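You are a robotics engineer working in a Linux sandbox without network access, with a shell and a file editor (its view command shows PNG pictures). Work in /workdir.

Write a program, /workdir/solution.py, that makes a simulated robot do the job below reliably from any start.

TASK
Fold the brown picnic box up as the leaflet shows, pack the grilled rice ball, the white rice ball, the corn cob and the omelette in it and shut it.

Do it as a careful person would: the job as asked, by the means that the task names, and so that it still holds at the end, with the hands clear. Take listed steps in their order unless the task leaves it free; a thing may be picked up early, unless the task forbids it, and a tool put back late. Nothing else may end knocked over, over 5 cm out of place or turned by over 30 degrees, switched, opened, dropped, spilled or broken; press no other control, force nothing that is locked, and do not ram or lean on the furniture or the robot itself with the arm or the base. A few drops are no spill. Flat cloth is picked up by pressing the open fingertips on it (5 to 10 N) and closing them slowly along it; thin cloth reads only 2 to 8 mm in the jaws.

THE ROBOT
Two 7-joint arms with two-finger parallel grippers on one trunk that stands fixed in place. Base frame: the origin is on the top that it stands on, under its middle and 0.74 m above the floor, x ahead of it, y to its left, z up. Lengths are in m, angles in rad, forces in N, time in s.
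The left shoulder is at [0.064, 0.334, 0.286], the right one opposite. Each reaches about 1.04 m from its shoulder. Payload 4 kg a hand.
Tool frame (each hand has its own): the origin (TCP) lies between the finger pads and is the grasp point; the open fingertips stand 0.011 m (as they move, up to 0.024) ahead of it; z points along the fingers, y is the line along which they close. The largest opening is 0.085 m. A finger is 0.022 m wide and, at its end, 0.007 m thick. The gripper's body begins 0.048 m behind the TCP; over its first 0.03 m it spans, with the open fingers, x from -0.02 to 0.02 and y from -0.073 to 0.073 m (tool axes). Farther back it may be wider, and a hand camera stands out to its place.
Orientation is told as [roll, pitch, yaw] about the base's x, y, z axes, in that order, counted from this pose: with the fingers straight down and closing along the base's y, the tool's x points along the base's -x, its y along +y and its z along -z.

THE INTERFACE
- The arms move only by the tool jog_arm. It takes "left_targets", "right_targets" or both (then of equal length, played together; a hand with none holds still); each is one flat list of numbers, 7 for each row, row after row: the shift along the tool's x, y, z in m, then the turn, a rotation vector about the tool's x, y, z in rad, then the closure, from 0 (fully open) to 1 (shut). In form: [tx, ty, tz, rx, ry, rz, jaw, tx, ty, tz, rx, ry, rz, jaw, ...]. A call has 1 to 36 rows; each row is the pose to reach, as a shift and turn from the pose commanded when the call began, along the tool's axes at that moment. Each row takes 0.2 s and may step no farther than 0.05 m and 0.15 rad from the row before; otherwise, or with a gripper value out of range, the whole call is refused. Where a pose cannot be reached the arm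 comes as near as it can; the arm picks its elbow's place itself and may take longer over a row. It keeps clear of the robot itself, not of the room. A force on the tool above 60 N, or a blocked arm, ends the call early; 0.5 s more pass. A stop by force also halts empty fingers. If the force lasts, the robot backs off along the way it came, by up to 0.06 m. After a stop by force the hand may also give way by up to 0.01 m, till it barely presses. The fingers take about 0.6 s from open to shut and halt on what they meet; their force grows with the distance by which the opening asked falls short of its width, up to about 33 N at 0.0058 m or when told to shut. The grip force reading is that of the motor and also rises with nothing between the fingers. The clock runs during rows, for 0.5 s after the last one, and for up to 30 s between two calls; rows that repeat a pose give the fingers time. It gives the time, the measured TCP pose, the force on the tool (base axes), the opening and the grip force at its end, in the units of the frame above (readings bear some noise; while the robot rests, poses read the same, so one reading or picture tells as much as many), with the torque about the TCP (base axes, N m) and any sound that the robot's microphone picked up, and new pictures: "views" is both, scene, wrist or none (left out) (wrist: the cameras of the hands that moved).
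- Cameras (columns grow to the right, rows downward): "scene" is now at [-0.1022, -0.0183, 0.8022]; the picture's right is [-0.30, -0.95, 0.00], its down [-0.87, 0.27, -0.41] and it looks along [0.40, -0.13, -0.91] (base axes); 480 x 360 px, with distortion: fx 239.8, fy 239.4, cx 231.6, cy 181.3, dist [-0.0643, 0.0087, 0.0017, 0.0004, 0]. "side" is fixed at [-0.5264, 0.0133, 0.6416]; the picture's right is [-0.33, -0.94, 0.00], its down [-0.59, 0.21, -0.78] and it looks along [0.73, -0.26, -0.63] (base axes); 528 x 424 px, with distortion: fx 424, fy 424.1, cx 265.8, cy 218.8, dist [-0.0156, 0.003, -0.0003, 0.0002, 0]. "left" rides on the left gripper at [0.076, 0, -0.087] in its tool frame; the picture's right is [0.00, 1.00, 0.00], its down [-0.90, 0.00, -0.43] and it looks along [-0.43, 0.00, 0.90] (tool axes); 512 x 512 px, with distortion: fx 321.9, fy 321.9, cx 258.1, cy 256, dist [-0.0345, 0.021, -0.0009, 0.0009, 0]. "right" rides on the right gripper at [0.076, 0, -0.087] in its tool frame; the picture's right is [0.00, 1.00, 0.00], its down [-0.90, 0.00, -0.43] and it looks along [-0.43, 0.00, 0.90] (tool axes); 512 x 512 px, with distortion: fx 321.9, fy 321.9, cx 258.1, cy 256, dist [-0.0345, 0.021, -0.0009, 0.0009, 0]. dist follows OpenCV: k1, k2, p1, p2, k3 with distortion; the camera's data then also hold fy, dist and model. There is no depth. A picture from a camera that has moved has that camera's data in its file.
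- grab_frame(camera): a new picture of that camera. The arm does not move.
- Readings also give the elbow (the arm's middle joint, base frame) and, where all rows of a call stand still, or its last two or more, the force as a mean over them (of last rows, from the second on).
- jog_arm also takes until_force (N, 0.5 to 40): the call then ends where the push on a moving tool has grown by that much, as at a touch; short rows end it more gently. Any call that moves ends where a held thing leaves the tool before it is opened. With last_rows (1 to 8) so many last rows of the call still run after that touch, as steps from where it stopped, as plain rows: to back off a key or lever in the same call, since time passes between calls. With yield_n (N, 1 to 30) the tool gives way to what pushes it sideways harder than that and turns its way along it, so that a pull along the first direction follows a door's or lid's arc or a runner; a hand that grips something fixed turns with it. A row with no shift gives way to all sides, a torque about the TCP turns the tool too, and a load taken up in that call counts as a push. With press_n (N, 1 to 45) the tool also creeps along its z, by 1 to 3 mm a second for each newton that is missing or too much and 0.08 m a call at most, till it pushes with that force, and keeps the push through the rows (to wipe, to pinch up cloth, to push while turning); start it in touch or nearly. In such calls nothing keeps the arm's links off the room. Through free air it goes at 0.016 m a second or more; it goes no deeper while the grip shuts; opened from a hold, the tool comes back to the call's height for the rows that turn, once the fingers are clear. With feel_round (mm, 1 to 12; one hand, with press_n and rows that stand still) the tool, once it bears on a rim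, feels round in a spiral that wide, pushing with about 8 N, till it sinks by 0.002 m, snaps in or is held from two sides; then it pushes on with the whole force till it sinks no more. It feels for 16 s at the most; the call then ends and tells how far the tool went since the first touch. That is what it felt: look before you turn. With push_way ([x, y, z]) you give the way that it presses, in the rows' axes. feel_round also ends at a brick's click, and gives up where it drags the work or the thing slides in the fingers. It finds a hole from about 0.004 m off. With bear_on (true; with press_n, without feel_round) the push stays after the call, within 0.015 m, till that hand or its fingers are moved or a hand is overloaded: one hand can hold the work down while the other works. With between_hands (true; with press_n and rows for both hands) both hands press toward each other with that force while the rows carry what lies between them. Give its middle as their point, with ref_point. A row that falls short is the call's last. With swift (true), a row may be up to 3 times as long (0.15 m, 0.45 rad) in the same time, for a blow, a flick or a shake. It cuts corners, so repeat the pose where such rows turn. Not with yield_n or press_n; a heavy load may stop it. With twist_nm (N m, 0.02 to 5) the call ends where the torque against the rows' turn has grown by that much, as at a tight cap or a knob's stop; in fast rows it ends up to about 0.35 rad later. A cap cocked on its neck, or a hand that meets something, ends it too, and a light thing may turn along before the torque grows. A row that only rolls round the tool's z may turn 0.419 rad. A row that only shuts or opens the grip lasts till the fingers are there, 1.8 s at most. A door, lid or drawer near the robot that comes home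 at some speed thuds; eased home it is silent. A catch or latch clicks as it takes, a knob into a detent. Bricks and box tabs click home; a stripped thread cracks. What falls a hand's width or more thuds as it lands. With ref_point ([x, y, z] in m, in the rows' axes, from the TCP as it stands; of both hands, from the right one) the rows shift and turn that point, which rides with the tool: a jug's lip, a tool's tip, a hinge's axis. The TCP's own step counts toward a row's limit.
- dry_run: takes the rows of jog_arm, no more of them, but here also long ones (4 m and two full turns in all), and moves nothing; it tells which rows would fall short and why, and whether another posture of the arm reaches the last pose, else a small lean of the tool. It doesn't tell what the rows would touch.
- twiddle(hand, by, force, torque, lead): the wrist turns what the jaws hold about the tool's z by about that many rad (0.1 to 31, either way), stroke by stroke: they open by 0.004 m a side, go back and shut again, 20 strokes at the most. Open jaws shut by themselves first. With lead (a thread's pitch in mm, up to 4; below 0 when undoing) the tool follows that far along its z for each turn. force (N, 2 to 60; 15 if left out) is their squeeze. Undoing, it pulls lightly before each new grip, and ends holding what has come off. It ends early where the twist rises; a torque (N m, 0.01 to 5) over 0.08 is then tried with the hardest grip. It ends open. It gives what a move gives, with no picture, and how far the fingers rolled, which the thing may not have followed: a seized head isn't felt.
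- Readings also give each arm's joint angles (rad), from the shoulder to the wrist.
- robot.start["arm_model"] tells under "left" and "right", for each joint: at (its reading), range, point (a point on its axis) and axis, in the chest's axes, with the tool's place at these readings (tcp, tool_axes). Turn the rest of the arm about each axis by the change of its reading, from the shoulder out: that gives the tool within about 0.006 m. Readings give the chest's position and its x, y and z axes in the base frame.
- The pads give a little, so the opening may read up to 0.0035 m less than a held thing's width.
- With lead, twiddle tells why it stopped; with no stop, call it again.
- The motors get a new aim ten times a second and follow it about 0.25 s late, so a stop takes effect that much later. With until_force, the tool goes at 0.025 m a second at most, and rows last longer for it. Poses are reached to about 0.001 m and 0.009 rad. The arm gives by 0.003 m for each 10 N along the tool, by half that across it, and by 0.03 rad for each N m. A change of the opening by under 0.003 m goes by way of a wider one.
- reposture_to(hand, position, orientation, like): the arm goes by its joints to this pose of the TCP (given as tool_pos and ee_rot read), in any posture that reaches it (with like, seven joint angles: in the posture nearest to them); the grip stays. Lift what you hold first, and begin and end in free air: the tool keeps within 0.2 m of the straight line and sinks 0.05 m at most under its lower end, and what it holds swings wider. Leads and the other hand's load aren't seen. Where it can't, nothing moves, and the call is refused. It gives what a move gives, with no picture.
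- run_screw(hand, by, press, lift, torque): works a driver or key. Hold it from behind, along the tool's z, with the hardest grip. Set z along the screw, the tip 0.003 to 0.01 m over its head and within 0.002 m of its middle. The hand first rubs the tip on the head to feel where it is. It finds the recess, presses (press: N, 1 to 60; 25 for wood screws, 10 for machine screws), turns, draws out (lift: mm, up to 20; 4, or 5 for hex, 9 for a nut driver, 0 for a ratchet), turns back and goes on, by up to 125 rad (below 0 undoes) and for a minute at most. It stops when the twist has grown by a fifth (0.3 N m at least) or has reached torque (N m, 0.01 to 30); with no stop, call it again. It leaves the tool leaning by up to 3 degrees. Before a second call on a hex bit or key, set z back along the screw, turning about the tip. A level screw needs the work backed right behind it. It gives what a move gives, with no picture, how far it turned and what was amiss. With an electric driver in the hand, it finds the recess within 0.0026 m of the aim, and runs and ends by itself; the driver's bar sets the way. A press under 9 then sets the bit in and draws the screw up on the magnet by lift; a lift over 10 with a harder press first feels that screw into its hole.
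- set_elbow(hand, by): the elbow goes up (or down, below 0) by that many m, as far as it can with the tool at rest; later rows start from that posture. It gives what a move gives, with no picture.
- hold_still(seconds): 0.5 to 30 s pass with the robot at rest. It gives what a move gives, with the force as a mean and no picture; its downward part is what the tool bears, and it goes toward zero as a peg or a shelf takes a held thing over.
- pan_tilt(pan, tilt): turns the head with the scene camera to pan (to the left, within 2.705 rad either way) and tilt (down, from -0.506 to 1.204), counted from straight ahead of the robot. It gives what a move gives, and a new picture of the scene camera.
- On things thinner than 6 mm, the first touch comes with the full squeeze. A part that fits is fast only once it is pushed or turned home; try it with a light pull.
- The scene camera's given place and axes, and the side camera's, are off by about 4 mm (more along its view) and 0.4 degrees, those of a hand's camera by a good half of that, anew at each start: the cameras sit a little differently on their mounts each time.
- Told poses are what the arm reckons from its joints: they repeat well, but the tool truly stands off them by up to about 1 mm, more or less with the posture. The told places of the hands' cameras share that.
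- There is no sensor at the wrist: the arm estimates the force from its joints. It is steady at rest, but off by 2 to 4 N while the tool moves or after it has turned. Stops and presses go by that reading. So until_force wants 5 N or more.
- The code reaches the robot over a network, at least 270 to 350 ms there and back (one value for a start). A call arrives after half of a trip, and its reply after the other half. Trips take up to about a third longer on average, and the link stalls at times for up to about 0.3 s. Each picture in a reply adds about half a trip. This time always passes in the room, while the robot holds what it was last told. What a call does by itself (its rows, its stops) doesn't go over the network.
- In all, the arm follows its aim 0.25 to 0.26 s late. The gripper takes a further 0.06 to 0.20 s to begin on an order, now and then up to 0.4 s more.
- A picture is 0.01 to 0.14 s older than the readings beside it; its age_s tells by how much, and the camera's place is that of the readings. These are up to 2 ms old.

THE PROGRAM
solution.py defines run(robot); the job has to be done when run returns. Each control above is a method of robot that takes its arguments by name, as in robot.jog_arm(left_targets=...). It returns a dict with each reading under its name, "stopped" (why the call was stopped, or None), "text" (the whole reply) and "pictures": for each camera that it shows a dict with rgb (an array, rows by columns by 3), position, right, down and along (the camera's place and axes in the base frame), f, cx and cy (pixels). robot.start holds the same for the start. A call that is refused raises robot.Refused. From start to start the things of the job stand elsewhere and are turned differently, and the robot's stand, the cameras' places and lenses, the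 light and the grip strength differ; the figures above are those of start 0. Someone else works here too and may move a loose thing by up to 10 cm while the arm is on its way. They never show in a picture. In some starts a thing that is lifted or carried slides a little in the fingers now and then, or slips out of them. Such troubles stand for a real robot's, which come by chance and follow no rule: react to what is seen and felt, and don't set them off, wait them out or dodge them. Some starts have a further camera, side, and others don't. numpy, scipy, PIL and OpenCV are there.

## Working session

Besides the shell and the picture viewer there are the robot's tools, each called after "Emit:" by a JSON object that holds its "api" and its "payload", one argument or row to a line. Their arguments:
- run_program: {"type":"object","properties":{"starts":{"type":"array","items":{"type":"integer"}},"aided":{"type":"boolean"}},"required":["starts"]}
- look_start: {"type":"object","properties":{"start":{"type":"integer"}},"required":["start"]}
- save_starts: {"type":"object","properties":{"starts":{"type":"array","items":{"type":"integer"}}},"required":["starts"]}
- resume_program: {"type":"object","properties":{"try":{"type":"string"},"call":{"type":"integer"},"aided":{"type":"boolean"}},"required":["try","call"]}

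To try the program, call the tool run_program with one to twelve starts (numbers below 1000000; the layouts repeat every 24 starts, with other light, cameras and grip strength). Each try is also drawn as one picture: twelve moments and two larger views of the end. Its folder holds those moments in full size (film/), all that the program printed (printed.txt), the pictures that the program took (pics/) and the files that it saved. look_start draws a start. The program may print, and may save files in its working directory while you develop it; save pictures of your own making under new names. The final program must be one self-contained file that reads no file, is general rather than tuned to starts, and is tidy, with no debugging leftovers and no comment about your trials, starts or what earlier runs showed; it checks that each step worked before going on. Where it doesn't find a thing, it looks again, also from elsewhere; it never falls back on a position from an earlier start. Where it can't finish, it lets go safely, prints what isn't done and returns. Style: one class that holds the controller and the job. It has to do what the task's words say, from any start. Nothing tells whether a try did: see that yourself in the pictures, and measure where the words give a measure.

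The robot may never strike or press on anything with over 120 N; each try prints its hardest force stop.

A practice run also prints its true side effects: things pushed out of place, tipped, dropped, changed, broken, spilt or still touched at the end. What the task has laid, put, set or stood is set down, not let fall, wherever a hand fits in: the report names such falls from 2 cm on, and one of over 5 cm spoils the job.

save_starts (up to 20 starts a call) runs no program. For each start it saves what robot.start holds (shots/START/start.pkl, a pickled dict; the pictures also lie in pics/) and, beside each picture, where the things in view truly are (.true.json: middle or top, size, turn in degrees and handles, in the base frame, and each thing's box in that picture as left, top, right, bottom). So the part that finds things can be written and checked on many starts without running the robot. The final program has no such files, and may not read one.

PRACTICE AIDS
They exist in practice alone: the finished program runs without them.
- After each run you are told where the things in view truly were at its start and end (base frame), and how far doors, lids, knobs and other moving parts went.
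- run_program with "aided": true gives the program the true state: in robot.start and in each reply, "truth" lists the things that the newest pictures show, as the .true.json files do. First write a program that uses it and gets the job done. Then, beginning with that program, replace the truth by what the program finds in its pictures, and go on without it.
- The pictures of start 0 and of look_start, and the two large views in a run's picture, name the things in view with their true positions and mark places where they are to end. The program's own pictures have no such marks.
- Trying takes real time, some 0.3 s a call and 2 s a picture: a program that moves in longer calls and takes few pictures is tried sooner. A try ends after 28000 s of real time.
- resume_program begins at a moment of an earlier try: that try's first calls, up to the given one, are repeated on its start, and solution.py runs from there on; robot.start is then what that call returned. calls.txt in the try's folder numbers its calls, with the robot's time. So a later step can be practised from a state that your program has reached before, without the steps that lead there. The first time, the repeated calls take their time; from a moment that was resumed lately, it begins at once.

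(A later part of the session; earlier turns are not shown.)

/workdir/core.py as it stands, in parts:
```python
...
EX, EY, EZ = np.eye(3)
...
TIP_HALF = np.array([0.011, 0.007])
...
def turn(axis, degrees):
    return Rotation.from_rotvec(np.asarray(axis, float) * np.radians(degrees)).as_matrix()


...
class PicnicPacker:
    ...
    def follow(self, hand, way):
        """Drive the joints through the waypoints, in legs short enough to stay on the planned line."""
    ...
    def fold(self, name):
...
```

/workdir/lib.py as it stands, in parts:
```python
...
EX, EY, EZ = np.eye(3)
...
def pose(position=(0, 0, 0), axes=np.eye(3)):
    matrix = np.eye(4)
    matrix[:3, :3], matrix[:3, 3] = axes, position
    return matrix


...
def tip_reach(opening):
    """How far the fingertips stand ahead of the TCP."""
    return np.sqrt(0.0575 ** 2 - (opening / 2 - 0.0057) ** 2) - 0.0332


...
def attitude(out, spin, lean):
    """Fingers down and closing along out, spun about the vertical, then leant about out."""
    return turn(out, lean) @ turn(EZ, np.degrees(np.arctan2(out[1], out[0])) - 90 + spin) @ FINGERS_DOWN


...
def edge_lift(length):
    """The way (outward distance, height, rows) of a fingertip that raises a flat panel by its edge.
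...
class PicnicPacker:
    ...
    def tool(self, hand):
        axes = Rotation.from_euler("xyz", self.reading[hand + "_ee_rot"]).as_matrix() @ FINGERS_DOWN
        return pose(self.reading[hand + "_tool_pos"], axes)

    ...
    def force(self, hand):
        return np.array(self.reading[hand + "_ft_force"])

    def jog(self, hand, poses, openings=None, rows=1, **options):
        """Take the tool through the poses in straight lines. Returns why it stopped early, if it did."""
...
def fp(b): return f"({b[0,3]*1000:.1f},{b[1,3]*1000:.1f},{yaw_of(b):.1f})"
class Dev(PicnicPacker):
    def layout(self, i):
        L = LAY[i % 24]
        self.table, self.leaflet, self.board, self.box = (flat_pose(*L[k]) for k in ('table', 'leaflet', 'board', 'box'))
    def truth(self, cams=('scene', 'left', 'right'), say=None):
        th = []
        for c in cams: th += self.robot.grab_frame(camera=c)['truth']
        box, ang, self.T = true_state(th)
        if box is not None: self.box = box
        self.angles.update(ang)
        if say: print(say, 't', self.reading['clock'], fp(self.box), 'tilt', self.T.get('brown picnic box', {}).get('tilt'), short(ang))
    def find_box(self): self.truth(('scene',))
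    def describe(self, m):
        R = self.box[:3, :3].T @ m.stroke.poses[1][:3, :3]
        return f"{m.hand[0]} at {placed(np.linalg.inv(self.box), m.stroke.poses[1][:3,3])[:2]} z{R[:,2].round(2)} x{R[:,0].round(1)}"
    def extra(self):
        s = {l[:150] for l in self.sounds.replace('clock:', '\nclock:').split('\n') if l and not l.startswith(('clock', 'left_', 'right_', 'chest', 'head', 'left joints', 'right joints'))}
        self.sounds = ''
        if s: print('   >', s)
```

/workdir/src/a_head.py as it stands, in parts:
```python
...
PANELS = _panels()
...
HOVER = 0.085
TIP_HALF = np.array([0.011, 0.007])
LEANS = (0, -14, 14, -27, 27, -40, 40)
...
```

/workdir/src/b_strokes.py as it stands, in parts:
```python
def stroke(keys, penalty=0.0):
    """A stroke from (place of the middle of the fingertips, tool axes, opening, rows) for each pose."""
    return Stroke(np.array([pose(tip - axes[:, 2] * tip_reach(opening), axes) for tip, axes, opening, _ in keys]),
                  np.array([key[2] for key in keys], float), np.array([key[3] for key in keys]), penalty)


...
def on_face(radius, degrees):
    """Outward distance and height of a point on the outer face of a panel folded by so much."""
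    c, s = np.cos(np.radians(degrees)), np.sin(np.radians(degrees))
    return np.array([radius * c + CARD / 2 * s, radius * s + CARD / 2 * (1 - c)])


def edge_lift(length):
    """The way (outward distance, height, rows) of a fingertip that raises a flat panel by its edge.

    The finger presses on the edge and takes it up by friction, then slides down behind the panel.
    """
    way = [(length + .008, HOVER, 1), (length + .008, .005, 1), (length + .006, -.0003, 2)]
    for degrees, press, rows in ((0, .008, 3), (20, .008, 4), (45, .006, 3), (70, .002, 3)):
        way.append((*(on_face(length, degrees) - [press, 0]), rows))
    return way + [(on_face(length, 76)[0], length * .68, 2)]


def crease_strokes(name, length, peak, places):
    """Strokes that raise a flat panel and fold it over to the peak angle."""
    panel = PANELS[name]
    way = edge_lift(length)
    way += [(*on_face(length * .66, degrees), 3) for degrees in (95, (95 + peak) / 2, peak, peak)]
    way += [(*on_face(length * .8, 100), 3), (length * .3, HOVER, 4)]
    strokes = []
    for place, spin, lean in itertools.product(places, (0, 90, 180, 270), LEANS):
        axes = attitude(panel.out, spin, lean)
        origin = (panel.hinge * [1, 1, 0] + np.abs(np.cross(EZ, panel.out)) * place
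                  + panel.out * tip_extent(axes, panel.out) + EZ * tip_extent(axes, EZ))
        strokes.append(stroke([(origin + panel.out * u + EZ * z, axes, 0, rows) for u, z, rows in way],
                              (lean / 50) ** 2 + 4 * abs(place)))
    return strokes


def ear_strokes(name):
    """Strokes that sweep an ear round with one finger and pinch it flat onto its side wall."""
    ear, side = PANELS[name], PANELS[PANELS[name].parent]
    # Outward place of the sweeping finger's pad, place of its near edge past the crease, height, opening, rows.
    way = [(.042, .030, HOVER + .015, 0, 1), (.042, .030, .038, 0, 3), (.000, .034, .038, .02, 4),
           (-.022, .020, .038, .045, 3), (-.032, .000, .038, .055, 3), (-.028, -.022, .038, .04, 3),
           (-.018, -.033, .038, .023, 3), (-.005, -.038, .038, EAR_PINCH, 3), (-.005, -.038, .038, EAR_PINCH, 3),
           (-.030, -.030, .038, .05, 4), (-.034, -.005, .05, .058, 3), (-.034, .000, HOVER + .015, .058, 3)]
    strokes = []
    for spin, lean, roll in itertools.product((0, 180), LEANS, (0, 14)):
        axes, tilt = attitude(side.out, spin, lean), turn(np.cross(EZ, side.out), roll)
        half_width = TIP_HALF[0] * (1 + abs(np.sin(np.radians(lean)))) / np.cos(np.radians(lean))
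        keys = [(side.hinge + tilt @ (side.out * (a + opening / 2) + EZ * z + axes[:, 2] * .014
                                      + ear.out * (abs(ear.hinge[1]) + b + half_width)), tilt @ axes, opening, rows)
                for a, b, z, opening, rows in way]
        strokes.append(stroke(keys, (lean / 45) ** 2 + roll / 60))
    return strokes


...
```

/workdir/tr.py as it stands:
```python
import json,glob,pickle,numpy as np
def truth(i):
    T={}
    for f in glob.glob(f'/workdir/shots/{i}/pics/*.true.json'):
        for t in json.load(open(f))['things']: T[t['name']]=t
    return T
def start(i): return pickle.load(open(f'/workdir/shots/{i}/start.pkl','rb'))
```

View /workdir/runs/011_start5/film.png

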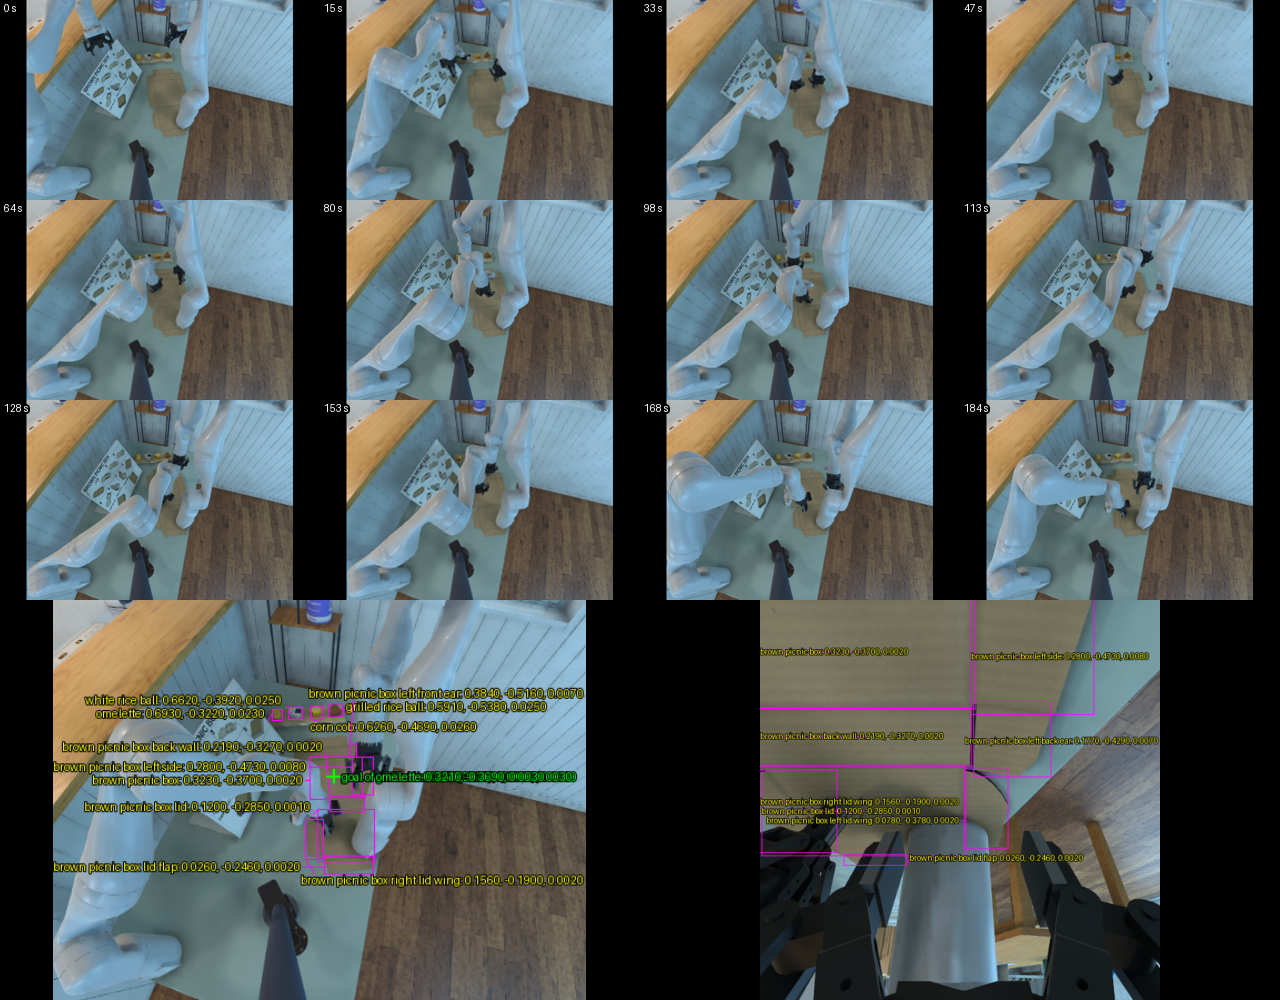

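```bash
cd /workdir && cut -c1-220 runs/011_start5/calls.txt | head -36; cat e4.py; cat xlib.py | head -70
```

```text
1 0.2 s grab_frame
2 0.8 s grab_frame
3 1.4 s grab_frame
4 4.2 s jog_arm
5 6.1 s jog_arm
6 8.6 s reposture_to
7 10.5 s reposture_to
8 15.0 s reposture_to
9 19.5 s reposture_to
10 19.9 s grab_frame
11 21.8 s jog_arm
12 23.5 s jog_arm
13 25.2 s jog_arm
14 33.2 s jog_arm
15 34.9 s jog_arm
16 35.2 s grab_frame
17 35.8 s grab_frame
18 36.3 s grab_frame
19 39.2 s jog_arm
20 41.9 s reposture_to
21 47.4 s reposture_to
22 47.8 s grab_frame
23 49.6 s jog_arm
24 51.3 s jog_arm
25 53.0 s jog_arm
26 54.6 s jog_arm
27 56.3 s jog_arm
28 64.3 s jog_arm
29 66.0 s jog_arm
30 66.4 s grab_frame
31 66.9 s grab_frame
32 67.4 s grab_frame
33 70.2 s jog_arm
34 75.6 s reposture_to
35 77.8 s reposture_to
36 80.0 s reposture_to
def run(robot):
    x=X(robot);log=[]
    def L(t): log.append((t,{k:v for k,v in x.last.items() if k!='pictures'}))
    x.go('left',(np.array([.45,.2,.26]),D),jaw=1)
    s,c=0.4304,0.9026
    C=np.array([[0,1,0],[-c,0,-s],[-s,0,c]]).T
    R=np.array([[0,0,1],[1,0,0],[0,1,0]]).T@C.T
    x.go('right',(np.array([.45,-.1,.3]),D))
    x.go('right',(np.array([.5,-.1,.36])-R@[.076,0,-.087],R),jaw=0,say='cam')
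    P=[]
    def G(): P.append((robot.grab_frame(camera='right')['pictures']['right'],x.pose('left')))
    G()
    x.go('left',[(np.array([.45,.2,.26]),rot('z',90)@D)]*3);G()
    x.go('left',x.cmd['left'],jaw=0);G()
    x.go('right',(np.array([.45,-.4,.3]),D));L('a')
    h='left';L('s')
    for p,R in [([.45,.2,.26],D),([.45,0,.26],D),([.3,0,.26],D),([.3,0,.1],D),([.3,0,.1],rot('x',-30)@D),([.3,0,.1],D),([.3,0,.1],rot('y',30)@D),([.3,0,.1],D),([.3,0,.1],rot('z',80)@D),([.3,0,.1],D),([.45,.2,.26],D)]:
        x.go(h,[(np.array(p),R)]*3);L('j')
    x.go(h,[x.cmd[h]]*20);L('still')
    x.got(robot.set_elbow(hand=h,by=-.1));L('elb')
    x.go(h,[x.cmd[h]]*20);L('still')
    for p in ([.45,.25,.26],[.45,.25,.2],[.5,.25,.2],[.45,.2,.26]):
        x.go(h,[(np.array(p),D)]*3,step=.004);L('slow')
    print(robot.dry_run(left_targets=[-.6,0,0,0,0,0,0]))
    pickle.dump((P,log,robot.start['arm_model']),open('d.pkl','wb'))
import numpy as np, cv2, pickle
from scipy.spatial.transform import Rotation as Ro
np.set_printoptions(precision=4,suppress=True,linewidth=200)
D=np.diag([-1.,1,-1]); Z=np.array([0,0,1.])
def rpy(R): return Ro.from_matrix(R@D).as_euler('xyz').tolist()
def rot(ax,deg): return Ro.from_euler(ax,deg,degrees=True).as_matrix()
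def unit(v): v=np.array(v,float); return v/np.linalg.norm(v)
def tool(z,x):
    z=unit(z);x=np.array(x,float);x=unit(x-z*(x@z));return np.array([x,np.cross(z,x),z]).T
class X:
    def __init__(s,robot):
        s.r=robot;s.last=robot.start;s.T={};s.cmd={};s.jaw={}
        s.got(robot.start)
        for h in('left','right'):
            s.cmd[h]=s.pose(h);s.jaw[h]=float(np.clip(1-s.last[h+'_gripper_width']/.085,0,1))
            if s.jaw[h]>.9:s.jaw[h]=1
        s.frame()
    def frame(s):
        b=s.T.get('brown picnic box')
        if b: s.B=rot('z',b['yaw']);s.c=np.r_[b['centre'][:2],0]
    def got(s,r):
        if 'left_tool_pos' in r:s.last=r
        for t in r.get('truth',[]):s.T[t['name']]=t
        return r
    def pose(s,h): return np.array(s.last[h+'_tool_pos']),Ro.from_euler('xyz',s.last[h+'_ee_rot']).as_matrix()@D
    def W(s,p,R,off=(0,0,.024)):
        R=s.B@R;return s.c+s.B@np.array(p,float)-R@np.array(off),R
    def rep(s,h,pose,**k):
        s.got(s.r.reposture_to(hand=h,position=pose[0].tolist(),orientation=rpy(pose[1]),**k));s.cmd[h]=s.pose(h)
    def go(s,h,poses,jaw=None,step=.03,say='',**k):
        if isinstance(poses,tuple):poses=[poses]
        if jaw is not None:s.jaw[h]=jaw
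        L=[];p0,R0=s.cmd[h]
        for q in poses:
            p,R=q[:2]
            if len(q)>2:s.jaw[h]=q[2]
            w=Ro.from_matrix(R0.T@R).as_rotvec();n=max(1,int(np.ceil(max(np.linalg.norm(p-p0)/step,np.linalg.norm(w)/.13))))
            L+=[(p0+(p-p0)*i/n,R0@Ro.from_rotvec(w*i/n).as_matrix(),s.jaw[h]) for i in range(1,n+1)];p0,R0=p,R
        while L:
            C,L=L[:36],L[36:];p0,R0=s.cmd[h]
            rows=[float(v) for p,R,j in C for v in np.r_[R0.T@(p-p0),Ro.from_matrix(R0.T@R).as_rotvec(),j]]
            r=s.got(s.r.jog_arm(**{h+'_targets':rows},**k));s.cmd[h]=C[-1][:2]
            extra=[l for l in r['text'].split('\n') if not l.startswith(('clock','left joints','right joints','stops so','hardest press','left_','right_','chest','head'))]
            if extra:print('   >',[e[:110] for e in extra])
            if r['stopped'] or 'press_n' in k: s.cmd[h]=s.pose(h)
            if r['stopped']:break
        if say:s.say(h,say)
        return r
    def say(s,h,t):
        p,R=s.pose(h)
        print(t,h[0],'t',s.last['clock'],'tip',np.round(s.B.T@(p+R[:,2]*.024-s.c)*1000,1),'err',np.round(s.B.T@(p-s.cmd[h][0])*1000,1),'F',np.round(s.B.T@s.last[h+'_ft_force'],1),'w',s.last[h+'_gripper_width'])
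    def see(s,*cams):
        T={}
        for c in cams:
            for t in s.got(s.r.grab_frame(camera=c)).get('truth',[]):T[t['name']]=t
        print('   SEE',{''.join(w[0] for w in n.split()[3:]):t['now'] for n,t in T.items() if 'now' in t and abs(t['now'])>0},[(t['centre'],t['yaw'],t['tilt']) for n,t in T.items() if n=='brown picnic box'])
```

```bash
cd /workdir && cat e3.py; ls runs; cut -c1-200 runs/008*/printed.txt | head -40; cut -c1-200 runs/009*/printed.txt | head -30
```

```text
def run(robot):
    x=X(robot);x.B=rot('z',6.1);x.c=np.array([.19,.1235,0])
    p,Q=x.cmd['right'];x.go('right',[(p-Z*.007,Q)]*3,say='press')
    R=tool(-Z,[0,1,0]);h='left';y=-.01
    x.go(h,[x.W([.15,y,.003],R)]+[x.W([.15,y,0],R)]*3,say='dn')
    def arc(a,r=.0513,d=-.008):
        a=np.radians(a);return x.W([.0866+.007+r*np.cos(a)+d,y,.000+r*np.sin(a)],R)
    x.go(h,[arc(0),arc(0)]+[arc(a) for a in (5,10,15,20,20,20)],say='20');x.see('left')
    P=lambda a,b:x.W([a,y,b],R)
    x.go(h,[arc(30),arc(40),P(.11,.032),P(.11,.032),P(.11,.032)],say='60');x.see('left')
    x.go(h,[P(.15,.032)]*3,say='off');x.see('left')
    x.go(h,[P(.15,.008),P(.135,.008),P(.12,.02),P(.105,.03),P(.095,.032),P(.095,.032),P(.095,.032)],say='90',step=.008);x.see('left')
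    x.go(h,[P(.15,.032)]*3,say='off');x.see('left')
    robot.hold_still(seconds=20);x.see('left')
    x.go(h,[P(.15,.008),P(.135,.008),P(.12,.02),P(.105,.03),P(.095,.032)]+[P(.075,.032)]*3,say='120',step=.008);x.see('left')
    x.go(h,[P(.15,.032)]*3,say='off');x.see('left')
    x.go(h,[P(.15,.02),P(.12,.02),P(.105,.03),P(.095,.032),P(.075,.032)]+[P(.06,.022)]*3,say='150',step=.008);x.see('left')
    x.go(h,[P(.075,.032)]+[P(.15,.032)]*3,say='off');x.see('left')
    robot.hold_still(seconds=30);x.see('left')
003_start5
004_start11
005_start17
005_start3
006_start16
007_start16
008_start16
009_start16
010_start6
011_start5
dn l t 37.9 tip [151.3  39.7  -0.1] err [ 1.4 -0.3 -0.1] F [-1.5  1.5  4. ] w 0.0
dn l t 39.4 tip [151.3  39.7  -0.1] err [ 1.4 -0.3  0.9] F [-1.8  1.7  4.8] w 0.0
dn l t 40.8 tip [151.3  39.7  -0.1] err [ 1.4 -0.3  1.9] F [-2.2  2.   7.5] w 0.0
dn l t 42.4 tip [151.3  39.7  -0.1] err [ 1.4 -0.3  2.9] F [-2.5  2.3 10.2] w 0.0
dn l t 43.8 tip [151.3  39.7  -0.1] err [ 1.4 -0.3  0.9] F [-1.6  1.7  4.7] w 0.0
in l t 45.2 tip [147.2  40.1   0. ] err [1.5 0.1 0. ] F [-0.1  1.4  2.9] w 0.0
in l t 46.7 tip [145.8  39.7  -0.1] err [ 2.  -0.3 -0.1] F [-0.7  2.1  2.6] w 0.0
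in l t 48.2 tip [143.2  39.7   0. ] err [ 1.4 -0.3  0. ] F [-1.3  0.5  1.5] w 0.0
in l t 49.6 tip [142.8  39.7   0. ] err [ 2.9 -0.3  0. ] F [1.1 1.  1. ] w 0.0
in l t 51.1 tip [141.8  40.3   0.1] err [3.9 0.3 0.1] F [3.1 2.  1.5] w 0.0
in l t 52.5 tip [140.5  40.7  -0.3] err [ 4.5  0.7 -0.3] F [4.3 4.6 2.4] w 0.0
   SEE {} [([0.188, 0.123, 0.002], 7.0, 0)]
9 l t 54.9 tip [138.9  41.3   5.6] err [ 2.8  1.2 -2.4] F [ 1.3  3.9 -3.9] w 0.0
   SEE {'rs': 6.2} [([0.187, 0.123, 0.002], 7.0, 0)]
30 l t 58.0 tip [130.6  39.9  24.9] err [ 0.9 -0.1 -0.8] F [-4.1 -0.1 -0.4] w 0.0
   SEE {} [([0.187, 0.123, 0.002], 7.0, 0)]
60 l t 61.0 tip [112.   39.7  43.5] err [ 1.  -0.3 -0.9] F [-3.2  0.8 -0.6] w 0.0
   SEE {} [([0.187, 0.123, 0.002], 7.0, 0)]
off l t 63.2 tip [150.4  40.1  53.7] err [ 0.7  0.1 -1.3] F [-4.8  0.6 -0.8] w 0.0
   SEE {} [([0.187, 0.123, 0.002], 7.0, 0)]
   SEE {} [([0.187, 0.123, 0.002], 7.0, 0)]
press r t 37.9 tip [ -0.2 -61.    3.7] err [-0.1 -0.1  6.5] F [-0.8 -7.3 29.1] w 0.0
dn l t 39.8 tip [150.  -10.4   0. ] err [ 0.2 -0.3  0. ] F [-4.1  4.4  2.5] w 0.0
20 l t 42.3 tip [138.7 -10.6  16.1] err [ 4.9 -0.7 -1.4] F [ 4.9  0.5 -3.3] w 0.0
   SEE {'rs': 18.6} [([0.189, 0.124, 0.002], 6.0, 0)]
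60 l t 44.6 tip [121.7 -10.7  38.5] err [11.3 -0.9  6.5] F [14.2  5.1 13.2] w 0.0
   SEE {'rs': 49.6, 'bw': 0.1} [([0.189, 0.124, 0.002], 6.0, 0)]
off l t 46.9 tip [150.1 -10.1  30.6] err [ 0.5 -0.1 -1.4] F [-4.8  1.1 -1. ] w 0.0
   SEE {'rs': 22.5} [([0.189, 0.124, 0.002], 6.0, 0)]
90 l t 51.3 tip [97.2 -9.8 30.9] err [ 2.4  0.1 -1.1] F [1.4 1.6 0.1] w 0.0
   SEE {'rs': 91.4} [([0.188, 0.124, 0.002], 7.0, 0)]
off l t 53.5 tip [150.4 -10.   30.9] err [ 0.8 -0.1 -1.1] F [-3.3  0.3 -0.7] w 0.0
   SEE {'rs': 46.7} [([0.188, 0.124, 0.002], 7.0, 0)]
   SEE {'fw': 0.1, 'rs': 46.7} [([0.188, 0.125, 0.002], 7.0, 0)]
120 l t 80.1 tip [ 77.  -10.   32.2] err [ 2.2 -0.1  0.2] F [ 0.9  1.1 -1.3] w 0.0
   SEE {'rs': 118.8, 'fw': 0.1} [([0.188, 0.125, 0.002], 7.0, 0)]
off l t 82.4 tip [150.4 -10.1  30.9] err [ 0.8 -0.2 -1.1] F [-2.9  1.4 -0.3] w 0.0
   SEE {'fw': 0.1, 'rs': 62.0} [([0.188, 0.125, 0.002], 7.0, 0)]
150 l t 87.6 tip [ 64.7 -10.3  23.6] err [ 4.7 -0.3  1.6] F [6.6 2.3 3.5] w 0.0
   SEE {'rs': 139.6, 'fw': 0.1, 'rfe': -10.1, 'rbe': -10.0} [([0.188, 0.125, 0.002], 7.0, 0)]
off l t 90.4 tip [150.4 -10.6  30.7] err [ 0.7 -0.7 -1.3] F [-3.5  1.4 -1.4] w 0.0
   SEE {'fw': 0.1, 'rs': 74.5, 'rfe': -0.4, 'rbe': -0.4} [([0.188, 0.125, 0.002], 7.0, 0)]
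   SEE {'fw': 0.1, 'rs': 74.4, 'rfe': -0.4, 'rbe': -0.4} [([0.188, 0.125, 0.002], 7.0, 0)]
```

```bash
cd /workdir && python3 - <<'EOF'
from tr import start
import numpy as np
from lib import *
class Fake: 
    def __init__(s,i): s.start=start(i)
for i in (0,5,13,30):
    d=Dev(Fake(i)); print(d.arms['left']['points'].round(4).tolist(), d.arms['left']['signs'])
s=start(5); print(s.keys())
open('armmodel.txt','w').write(repr({h:{k:np.array(v).tolist() for k,v in s['arm_model'][h].items()} for h in ('left','right')}))
EOF
python3 - <<'EOF'
import re
p='/workdir/src/dev.py'; s=open(p).read()
s=s.replace("class Dev(PicnicPacker):\n","""ARM = ARM_HERE
class Dev(PicnicPacker):
    def __init__(self, robot):
        if 'arm_model' not in robot.start: robot.start['arm_model'] = ARM
        super().__init__(robot)
    def say(self, hand, t=''):
        T = np.linalg.inv(self.box) @ self.tool(hand); A = np.linalg.inv(self.box) @ self.aim[hand]; w = self.reading[hand + '_gripper_width']
        print(t, hand[0], 'tip', ((T[:3, 3] + T[:3, 2] * tip_reach(min(w, .085))) * 1000).round(1), 'err', ((T - A)[:3, 3] * 1000).round(1),
              'F', (self.box[:3, :3].T @ self.force(hand)).round(1), 'w', w)
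""")
open(p,'w').write(s)
p='/workdir/mk'; s=open(p).read()
s=s.replace("open('lay.txt').read()))","open('lay.txt').read()).replace('ARM_HERE',open('armmodel.txt').read()))")
open(p,'w').write(s)
EOF
cat > e6.py <<'EOF'


def run(robot):
    print('arm_model' in robot.start)
    d = Dev(robot); d.layout(5); d.truth(say='start')
    d.say('right','hold'); d.say('left','work')
    d.aim['right']=pose(-EZ*.007)@d.aim['right']
    axes=attitude(EX,0,0); h='left'
    if (d.box[:3,:3]@axes)[:,0]@d.tool(h)[:3,0]<0: axes=attitude(EX,180,0)
    def P(u,z): return d.box@pose(np.array([.0866+.007+u,.035,z])-axes[:,2]*.024,axes)
    for u,z,rows in edge_lift(.0514):
        d.jog(h,[P(u,z)],0,rows); d.say(h,f'{u:.4f} {z:.4f}'); d.truth(('left',),say='   ')
EOF
./mk e6.py
```

```text
[[0.06, 0.33, 0.1574], [0.06, 0.3354, 0.2857], [0.0599, 0.3418, 0.4961], [0.06, 0.3354, 0.7064], [0.0599, 0.329, 0.9149], [0.06, 0.3288, 1.0208], [0.0599, 0.3287, 1.1882], [0.0598, 0.3287, 1.3303]] [-1.  1.  1.  1.  1.  1.  1.]
[[0.0596, 0.33, 0.1573], [0.0596, 0.3354, 0.2856], [0.0596, 0.3417, 0.4961], [0.0595, 0.3353, 0.7064], [0.0595, 0.329, 0.9148], [0.0595, 0.3288, 1.0208], [0.0595, 0.3286, 1.1883], [0.0595, 0.3285, 1.3303]] [-1.  1.  1.  1.  1.  1.  1.]
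[[0.06, 0.3301, 0.1576], [0.06, 0.3355, 0.2859], [0.0599, 0.3418, 0.4963], [0.0599, 0.3355, 0.7067], [0.0599, 0.3291, 0.9151], [0.0598, 0.329, 1.021], [0.0598, 0.3287, 1.1885], [0.0598, 0.3287, 1.3305]] [-1.  1.  1.  1.  1.  1.  1.]
[[0.0597, 0.3299, 0.1573], [0.0597, 0.3352, 0.2856], [0.0597, 0.3416, 0.496], [0.0597, 0.3352, 0.7064], [0.0598, 0.3289, 0.9148], [0.0598, 0.3287, 1.0207], [0.0597, 0.3285, 1.1881], [0.0597, 0.3285, 1.3302]] [-1.  1.  1.  1.  1.  1.  1.]
dict_keys(['stopped', 'text', 'clock', 'left_tool_pos', 'left_ee_rot', 'left_ft_force', 'left_moment', 'left_gripper_width', 'left_grip_force', 'left_joint angles', 'left_elbow', 'right_tool_pos', 'right_ee_rot', 'right_ft_force', 'right_moment', 'right_gripper_width', 'right_grip_force', 'right_joint angles', 'right_elbow', 'chest position', 'chest axes', 'head pan, tilt', 'pictures', 'arm_model'])
```

Emit:
{"api": "resume_program", "payload": {
  "try": "011_start5",
  "call": 13,
  "aided": true
}}

```text
start 5: the program ran to its end; ended at 43 s after 19 calls; force stops 0; side effects: picnic is still touched; picture: runs/012_start5/film.png
truly, at the start (base frame, m): brown picnic box middle [0.32, -0.366, 0.002], turned 67.0 degrees; grilled rice ball middle [0.591, -0.538, 0.025], turned 5.0 degrees; brown picnic box inside top [0.318, -0.365, 0.003], turned 67.0 degrees; white rice ball middle [0.662, -0.392, 0.025], turned -33.0 degrees; corn cob middle [0.626, -0.469, 0.026], turned -25.0 degrees; omelette middle [0.693, -0.322, 0.023], turned -19.0 degrees; leaflet middle [0.484, -0.069, 0.133], turned -47.0 degrees; brown picnic box inner wall middle [0.476, -0.431, 0.002], turned to -0.0 degrees (shut 90.0, open 0.0); brown picnic box wall top middle [0.45, -0.42, 0.002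], turned to -0.0 degrees (shut 90.0, open 0.0); brown picnic box left front ear middle [0.38, -0.513, 0.002], turned to -0.0 degrees (shut 90.0, open 0.0); brown picnic box front wall middle [0.423, -0.409, 0.002], turned to -0.0 degrees (shut 90.0, open 0.0); pale serving board middle [0.642, -0.433, 0.006], turned -25.0 degrees; brown picnic box left side middle [0.276, -0.469, 0.002], turned to 0.0 degrees (shut 90.0, open 0.0); brown picnic box right front ear middle [0.467, -0.306, 0.002], turned to -0.0 degrees (shut 90.0, open 0.0); brown picnic box right side middle [0.363, -0.262, 0.002], turned to 0.0 degrees (shut 90.0, open 0.0); brown picnic box left back ear middle [0.173, -0.426, 0.002], turned to 0.0 degrees (shut 90.0, open 0.0)
truly, at the end (base frame, m): brown picnic box middle [0.32, -0.366, 0.002], turned 67.0 degrees; grilled rice ball middle [0.591, -0.538, 0.025], turned 5.0 degrees; brown picnic box inside top [0.318, -0.365, 0.003], turned 67.0 degrees; white rice ball middle [0.662, -0.392, 0.025], turned -33.0 degrees; corn cob middle [0.626, -0.469, 0.026], turned -25.0 degrees; omelette middle [0.693, -0.322, 0.023], turned -19.0 degrees; brown picnic box left side middle [0.276, -0.469, 0.002], turned to 0.1 degrees (shut 90.0, open 0.0); brown picnic box right side middle [0.363, -0.263, 0.002], turned to 0.1 degrees (shut 90.0, open 0.0); brown picnic box right back ear middle [0.26, -0.22, 0.002], turned to 0.0 degrees (shut 90.0, open 0.0); brown picnic box left front ear middle [0.38, -0.513, 0.002], turned to 0.0 degrees (shut 90.0, open 0.0); brown picnic box front wall middle [0.423, -0.409, 0.002], turned to 0.0 degrees (shut 90.0, open 0.0); brown picnic box left back ear middle [0.173, -0.426, 0.002], turned to 0.1 degrees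 (shut 90.0, open 0.0); brown picnic box back wall middle [0.216, -0.323, 0.002], turned to 0.1 degrees (shut 90.0, open 0.0); brown picnic box wall top middle [0.45, -0.42, 0.002], turned to -0.0 degrees (shut 90.0, open 0.0); brown picnic box right front ear middle [0.467, -0.306, 0.002], turned to -0.0 degrees (shut 90.0, open 0.0); brown picnic box inner wall middle [0.476, -0.431, 0.002], turned to -0.0 degrees (shut 90.0, open 0.0)
truly, parts that move: brown picnic box inner wall turns from 90 (shut) to 0 (open) degrees: -0 at the start, -0 to -0 on the way, -0 at the end; brown picnic box wall top turns from 90 (shut) to 0 (open) degrees: -0 at the start, -0 to -0 on the way, -0 at the end; brown picnic box left front ear turns from 90 (shut) to 0 (open) degrees: -0 at the start, -0 to -0 on the way, 0 at the end; brown picnic box front wall turns from 90 (shut) to 0 (open) degrees: -0 at the start, -0 to -0 on the way, 0 at the end; brown picnic box left side turns from 90 (shut) to 0 (open) degrees: 0 at the start, 0 to 0.1 on the way, 0.1 at the end; brown picnic box right front ear turns from 90 (shut) to 0 (open) degrees: -0 at the start, -0 to -0 on the way, -0 at the end; brown picnic box right side turns from 90 (shut) to 0 (open) degrees: 0 at the start, 0 to 0.1 on the way, 0.1 at the end; brown picnic box left back ear turns from 90 (shut) to 0 (open) degrees: 0 at the start, 0 to 0.1 on the way, 0.1 at the end
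True
start t 25.2 (319.7,-365.9,67.3) tilt 0 
hold r tip [-55.2   0.4   4.8] err [0. 0. 0.] F [-1.1  4.5 26.8] w 0.0
work l tip [153.   35.2  85. ] err [0. 0. 0.] F [ 2.7 -6.   0.7] w 0.0
0.0594 0.0850 l tip [153.   35.2  85. ] err [-0.   0.2 -0. ] F [ 2.5 -6.2  0.2] w 0.0
    t 27.8 (319.7,-365.9,67.3) tilt 0 
0.0594 0.0050 l tip [152.9  34.6   4.7] err [-0.1 -0.4 -0.3] F [ 2.  -6.2  0.1] w 0.0
    t 30.0 (319.7,-365.9,67.3) tilt 0 
0.0574 -0.0003 l tip [151.3  35.1  -0.1] err [0.3 0.2 0.2] F [ 4.2 -7.   1.5] w 0.0
    t 31.8 (319.7,-365.9,67.3) tilt 0 
0.0434 0.0000 l tip [142.4  35.    0.2] err [5.1 0.  0.2] F [ 9.1 -4.7  2.4] w 0.0
    t 33.8 (319.7,-365.9,67.3) tilt 0 
0.0408 0.0177 l tip [134.3  35.1  17.8] err [-0.2  0.2  0.1] F [ 2.9 -5.6 -0.4] w 0.0
    t 36.0 (319.7,-366.0,67.4) tilt 0 
0.0315 0.0368 l tip [124.8  35.2  37.6] err [-0.3  0.2  0.8] F [ 2.4 -4.1 -1.6] w 0.0
    t 38.0 (319.7,-366.0,67.4) tilt 0 
0.0171 0.0494 l tip [110.5  35.6  49.7] err [-0.2  0.7  0.3] F [ 3.3 -5.6 -1.4] w 0.0
    t 40.0 (319.7,-366.0,67.4) tilt 0 
0.0140 0.0350 l tip [107.8  35.2  34.6] err [ 0.2  0.2 -0.4] F [ 1.9 -5.3 -0.5] w 0.0
    t 41.8 (319.7,-366.0,67.4) tilt 0
```

```bash
cd /workdir && cat > e6.py <<'EOF'


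def run(robot):
    d = Dev(robot); d.layout(5); d.truth()
    h='left'
    base=0 if (d.box[:3,:3]@attitude(EX,0,0))[:,0]@d.tool(h)[:3,0]>0 else 180
    def state():
        T=np.linalg.inv(d.box)@d.tool(h); return (T[:3,3]+T[:3,2]*.024)*1000, d.box[:3,:3].T@d.force(h)
    for spin,roll,push,down in [(0,0,4,1),(0,0,6,1),(0,0,8,1),(0,0,12,1),(0,0,8,5),(0,10,6,1),(0,10,10,1),(0,20,8,1),(0,-5,8,1),(90,0,3,1),(90,0,6,1),(90,0,10,1),(90,10,4,1),(90,10,8,1),(90,20,8,1)]:
        axes=turn(EY,-roll)@attitude(EX,base+spin,0)
        half=TIP_HALF[1 if spin==0 else 0]; corner=turn(EY,-roll)@(-EX*half)
        def P(u,z): return d.box@pose(np.array([.138+u/1000,.035,z/1000])-corner-axes[:,2]*.024,axes)
        d.jog(h,[P(8,10),P(6,-down),P(6,-down)],0,2); p0,f0=state()
        d.jog(h,[P(-push,-down)]*2,0,2); p1,f1=state()
        d.jog(h,[P(-push-.7,8)]*2,0,[5,1]); p2,f2=state(); d.angles={}; d.truth(('left',))
        if 'right side' not in d.angles: d.truth(('right','scene'))
        a=d.angles.get('right side',-9)
        c=corner*1000
        print(spin,roll,push,down,'| z0 %.1f fz %.1f | x %.1f z %.1f F %.1f | x %.1f z %.1f Fx %.1f Fz %.1f edge %.1f'%(p0[2]+c[2],f0[2],p1[0]+c[0]-138,p1[2]+c[2],f1[0]-f0[0],p2[0]+c[0]-138,p2[2]+c[2],f2[0]-f0[0],f2[2],51.4*np.sin(np.radians(a))))
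        d.jog(h,[P(8,10)],0,2)
EOF
./mk e6.py
```

```text
(no output)
```

Emit:
{"api": "resume_program", "payload": {
  "try": "011_start5",
  "call": 13,
  "aided": true
}}

```text
start 5: the program ran to its end; ended at 144 s after 78 calls; force stops 0; side effects: picnic is still touched; picture: runs/013_start5/film.png
truly, at the start (base frame, m): brown picnic box middle [0.32, -0.366, 0.002], turned 67.0 degrees; grilled rice ball middle [0.591, -0.538, 0.025], turned 5.0 degrees; brown picnic box inside top [0.318, -0.365, 0.003], turned 67.0 degrees; white rice ball middle [0.662, -0.392, 0.025], turned -33.0 degrees; corn cob middle [0.626, -0.469, 0.026], turned -25.0 degrees; omelette middle [0.693, -0.322, 0.023], turned -19.0 degrees; leaflet middle [0.484, -0.069, 0.133], turned -47.0 degrees; brown picnic box inner wall middle [0.476, -0.431, 0.002], turned to -0.0 degrees (shut 90.0, open 0.0); brown picnic box wall top middle [0.45, -0.42, 0.002], turned to -0.0 degrees (shut 90.0, open 0.0); brown picnic box left front ear middle [0.38, -0.513, 0.002], turned to -0.0 degrees (shut 90.0, open 0.0); brown picnic box front wall middle [0.423, -0.409, 0.002], turned to -0.0 degrees (shut 90.0, open 0.0); pale serving board middle [0.642, -0.433, 0.006], turned -25.0 degrees; brown picnic box left side middle [0.276, -0.469, 0.002], turned to 0.0 degrees (shut 90.0, open 0.0); brown picnic box right front ear middle [0.467, -0.306, 0.002], turned to -0.0 degrees (shut 90.0, open 0.0); brown picnic box right side middle [0.363, -0.262, 0.002], turned to 0.0 degrees (shut 90.0, open 0.0); brown picnic box left back ear middle [0.173, -0.426, 0.002], turned to 0.0 degrees (shut 90.0, open 0.0)
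truly, at the end (base frame, m): brown picnic box middle [0.32, -0.368, 0.002], turned 68.0 degrees; grilled rice ball middle [0.591, -0.538, 0.025], turned 5.0 degrees; brown picnic box inside top [0.318, -0.367, 0.003], turned 68.0 degrees; white rice ball middle [0.662, -0.392, 0.025], turned -33.0 degrees; corn cob middle [0.626, -0.469, 0.026], turned -25.0 degrees; omelette middle [0.693, -0.322, 0.023], turned -19.0 degrees; brown picnic box left side middle [0.277, -0.472, 0.002], turned to 0.1 degrees (shut 90.0, open 0.0); brown picnic box right side middle [0.362, -0.264, 0.002], turned to 0.9 degrees (shut 90.0, open 0.0); brown picnic box right back ear middle [0.259, -0.222, 0.002], turned to 0.1 degrees (shut 90.0, open 0.0); brown picnic box left front ear middle [0.381, -0.514, 0.002], turned to 0.0 degrees (shut 90.0, open 0.0); brown picnic box front wall middle [0.424, -0.411, 0.002], turned to 0.0 degrees (shut 90.0, open 0.0); brown picnic box left back ear middle [0.174, -0.429, 0.002], turned to 0.1 degrees (shut 90.0, open 0.0); brown picnic box back wall middle [0.216, -0.325, 0.002], turned to 0.1 degrees (shut 90.0, open 0.0); brown picnic box wall top middle [0.45, -0.422, 0.002], turned to -0.0 degrees (shut 90.0, open 0.0); brown picnic box right front ear middle [0.466, -0.307, 0.002], turned to 0.0 degrees (shut 90.0, open 0.0); brown picnic box inner wall middle [0.477, -0.432, 0.002], turned to -0.0 degrees (shut 90.0, open 0.0)
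truly, parts that move: brown picnic box inner wall turns from 90 (shut) to 0 (open) degrees: -0 at the start, -0 to -0 on the way, -0 at the end; brown picnic box wall top turns from 90 (shut) to 0 (open) degrees: -0 at the start, -0 to -0 on the way, -0 at the end; brown picnic box left front ear turns from 90 (shut) to 0 (open) degrees: -0 at the start, -0 to -0 on the way, 0 at the end; brown picnic box front wall turns from 90 (shut) to 0 (open) degrees: -0 at the start, -0 to -0 on the way, 0 at the end; brown picnic box left side turns from 90 (shut) to 0 (open) degrees: 0 at the start, 0 to 0.1 on the way, 0.1 at the end; brown picnic box right front ear turns from 90 (shut) to 0 (open) degrees: -0 at the start, -0 to -0 on the way, 0 at the end; brown picnic box right side turns from 90 (shut) to 0 (open) degrees: 0 at the start, 0 to 7 on the way, 0.9 at the end; brown picnic box left back ear turns from 90 (shut) to 0 (open) degrees: 0 at the start, 0 to 0.1 on the way, 0.1 at the end
0 0 4 1 | z0 0.0 fz 2.1 | x -2.1 z -0.1 F 4.7 | x -5.0 z 7.9 Fx 1.3 Fz 0.5 edge 1.1
0 0 6 1 | z0 -0.1 fz 1.8 | x -2.3 z -0.1 F 6.2 | x -2.6 z 5.7 Fx 5.2 Fz -1.0 edge 6.3
0 0 8 1 | z0 0.0 fz 2.2 | x -2.4 z -0.1 F 7.9 | x -2.9 z 4.5 Fx 7.5 Fz -1.8 edge 4.9
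0 0 12 1 | z0 -0.3 fz 3.3 | x -3.0 z -0.2 F 10.9 | x -4.0 z 4.0 Fx 8.8 Fz -1.9 edge 4.4
0 0 8 5 | z0 -0.2 fz 8.6 | x -2.4 z -0.1 F 7.6 | x -3.1 z 5.9 Fx 6.0 Fz -2.6 edge 6.1
0 10 6 1 | z0 -0.6 fz 0.5 | x -1.8 z -0.8 F 4.3 | x -2.3 z 5.7 Fx 2.3 Fz -2.9 edge 6.2
0 10 10 1 | z0 -1.0 fz 0.5 | x -2.4 z -0.4 F 10.9 | x -2.9 z 4.9 Fx 10.7 Fz -0.1 edge 5.5
0 20 8 1 | z0 -0.8 fz 0.8 | x -7.4 z 1.5 F 4.8 | x -8.9 z 8.6 Fx 0.7 Fz -1.4 edge 0.0
0 -5 8 1 | z0 0.8 fz 3.6 | x -7.6 z 3.2 F 3.1 | x -9.0 z 8.4 Fx -1.4 Fz -1.0 edge 0.0
90 0 3 1 | z0 0.0 fz 2.9 | x -0.8 z 0.0 F 4.9 | x -1.2 z 5.5 Fx 5.2 Fz -1.3 edge 3.9
90 0 6 1 | z0 -0.1 fz 3.8 | x -0.9 z 0.1 F 6.4 | x -1.3 z 5.3 Fx 7.1 Fz -2.0 edge 6.1
90 0 10 1 | z0 -0.1 fz 1.4 | x -1.1 z -0.2 F 12.5 | x -1.5 z 4.5 Fx 11.4 Fz -0.5 edge 4.8
90 10 4 1 | z0 -0.2 fz 3.3 | x -0.6 z -0.1 F 6.2 | x -1.0 z 5.3 Fx 5.3 Fz -3.2 edge 6.0
90 10 8 1 | z0 -0.2 fz 2.7 | x -0.5 z -0.0 F 9.5 | x -1.1 z 5.0 Fx 8.5 Fz -1.3 edge 5.4
90 20 8 1 | z0 0.0 fz 4.5 | x 0.1 z 0.1 F 13.8 | x -0.9 z 4.7 Fx 11.7 Fz -1.7 edge 4.0
```

```bash
cd /workdir
python3 - <<'EOF'
p='/workdir/src/b_strokes.py'; s=open(p).read()
a=s.index('def edge_lift'); b=s.index('def ear_strokes')
s=s[:a]+'''def edge_lift(length):
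    """The way (outward distance, height, rows) of a fingertip that raises a flat panel by its edge.

    The finger presses on the edge and takes it up by friction, then slides down behind the panel.
    """
    way = [(length + .008, HOVER, 1), (length + .008, .005, 1), (length + .006, -.002, 2), (length - .008, -.002, 4)]
    for degrees, press, rows in ((0, .008, 1), (10, .008, 5), (25, .008, 4), (45, .007, 4), (70, .003, 4)):
        way.append((*(on_face(length, degrees) - [press, 0]), rows))
    return way + [(on_face(length, 76)[0], length * .68, 2)]


def crease_strokes(name, length, peak, places):
    """Strokes that raise a flat panel and fold it over to the peak angle, with the fingers' sharp narrow side."""
    panel = PANELS[name]
    way = edge_lift(length)
    way += [(*on_face(length * .66, degrees), 3) for degrees in (95, (95 + peak) / 2, peak, peak)]
    way += [(*on_face(length * .8, 100), 3), (length * .3, HOVER, 4)]
    strokes = []
    for place, spin, lean, roll in itertools.product(places, (90, 270), LEANS, (4, 16)):
        axes = turn(np.cross(panel.out, EZ), roll) @ attitude(panel.out, spin, lean)
        origin = (panel.hinge * [1, 1, 0] + np.abs(np.cross(EZ, panel.out)) * place
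                  + TIP_HALF[0] * axes[:, 0] * np.sign(axes[:, 0] @ panel.out) + EZ * TIP_HALF[1] * abs(axes[2, 1]))
        strokes.append(stroke([(origin + panel.out * u + EZ * z, axes, 0, rows) for u, z, rows in way],
                              (lean / 50) ** 2 + 4 * abs(place) + roll / 100))
    return strokes


'''+s[b:]
open(p,'w').write(s)
p='/workdir/src/a_head.py'; s=open(p).read()
s=s.replace("[0.011, 0.007]","[0.011, 0.004]"); open(p,'w').write(s)
EOF
cat > e5.py <<'EOF'


def run(robot):
    d = Dev(robot); d.layout(5); d.truth(say='start')
    for name in ['right side','left side','right wing','flap','right front ear','left front ear','right back ear','left back ear']:
        t=time.process_time()
        try:
            cost, work, hold = d.fold(name)
        except Trouble as e:
            print('TROUBLE', name, e); d.extra(); continue
        print(name, round(cost,2), 'W', d.describe(work), 'H', d.describe(hold))
        d.truth(say='  ->'); d.extra()
EOF
./mk e5.py
```

```text
(no output)
```

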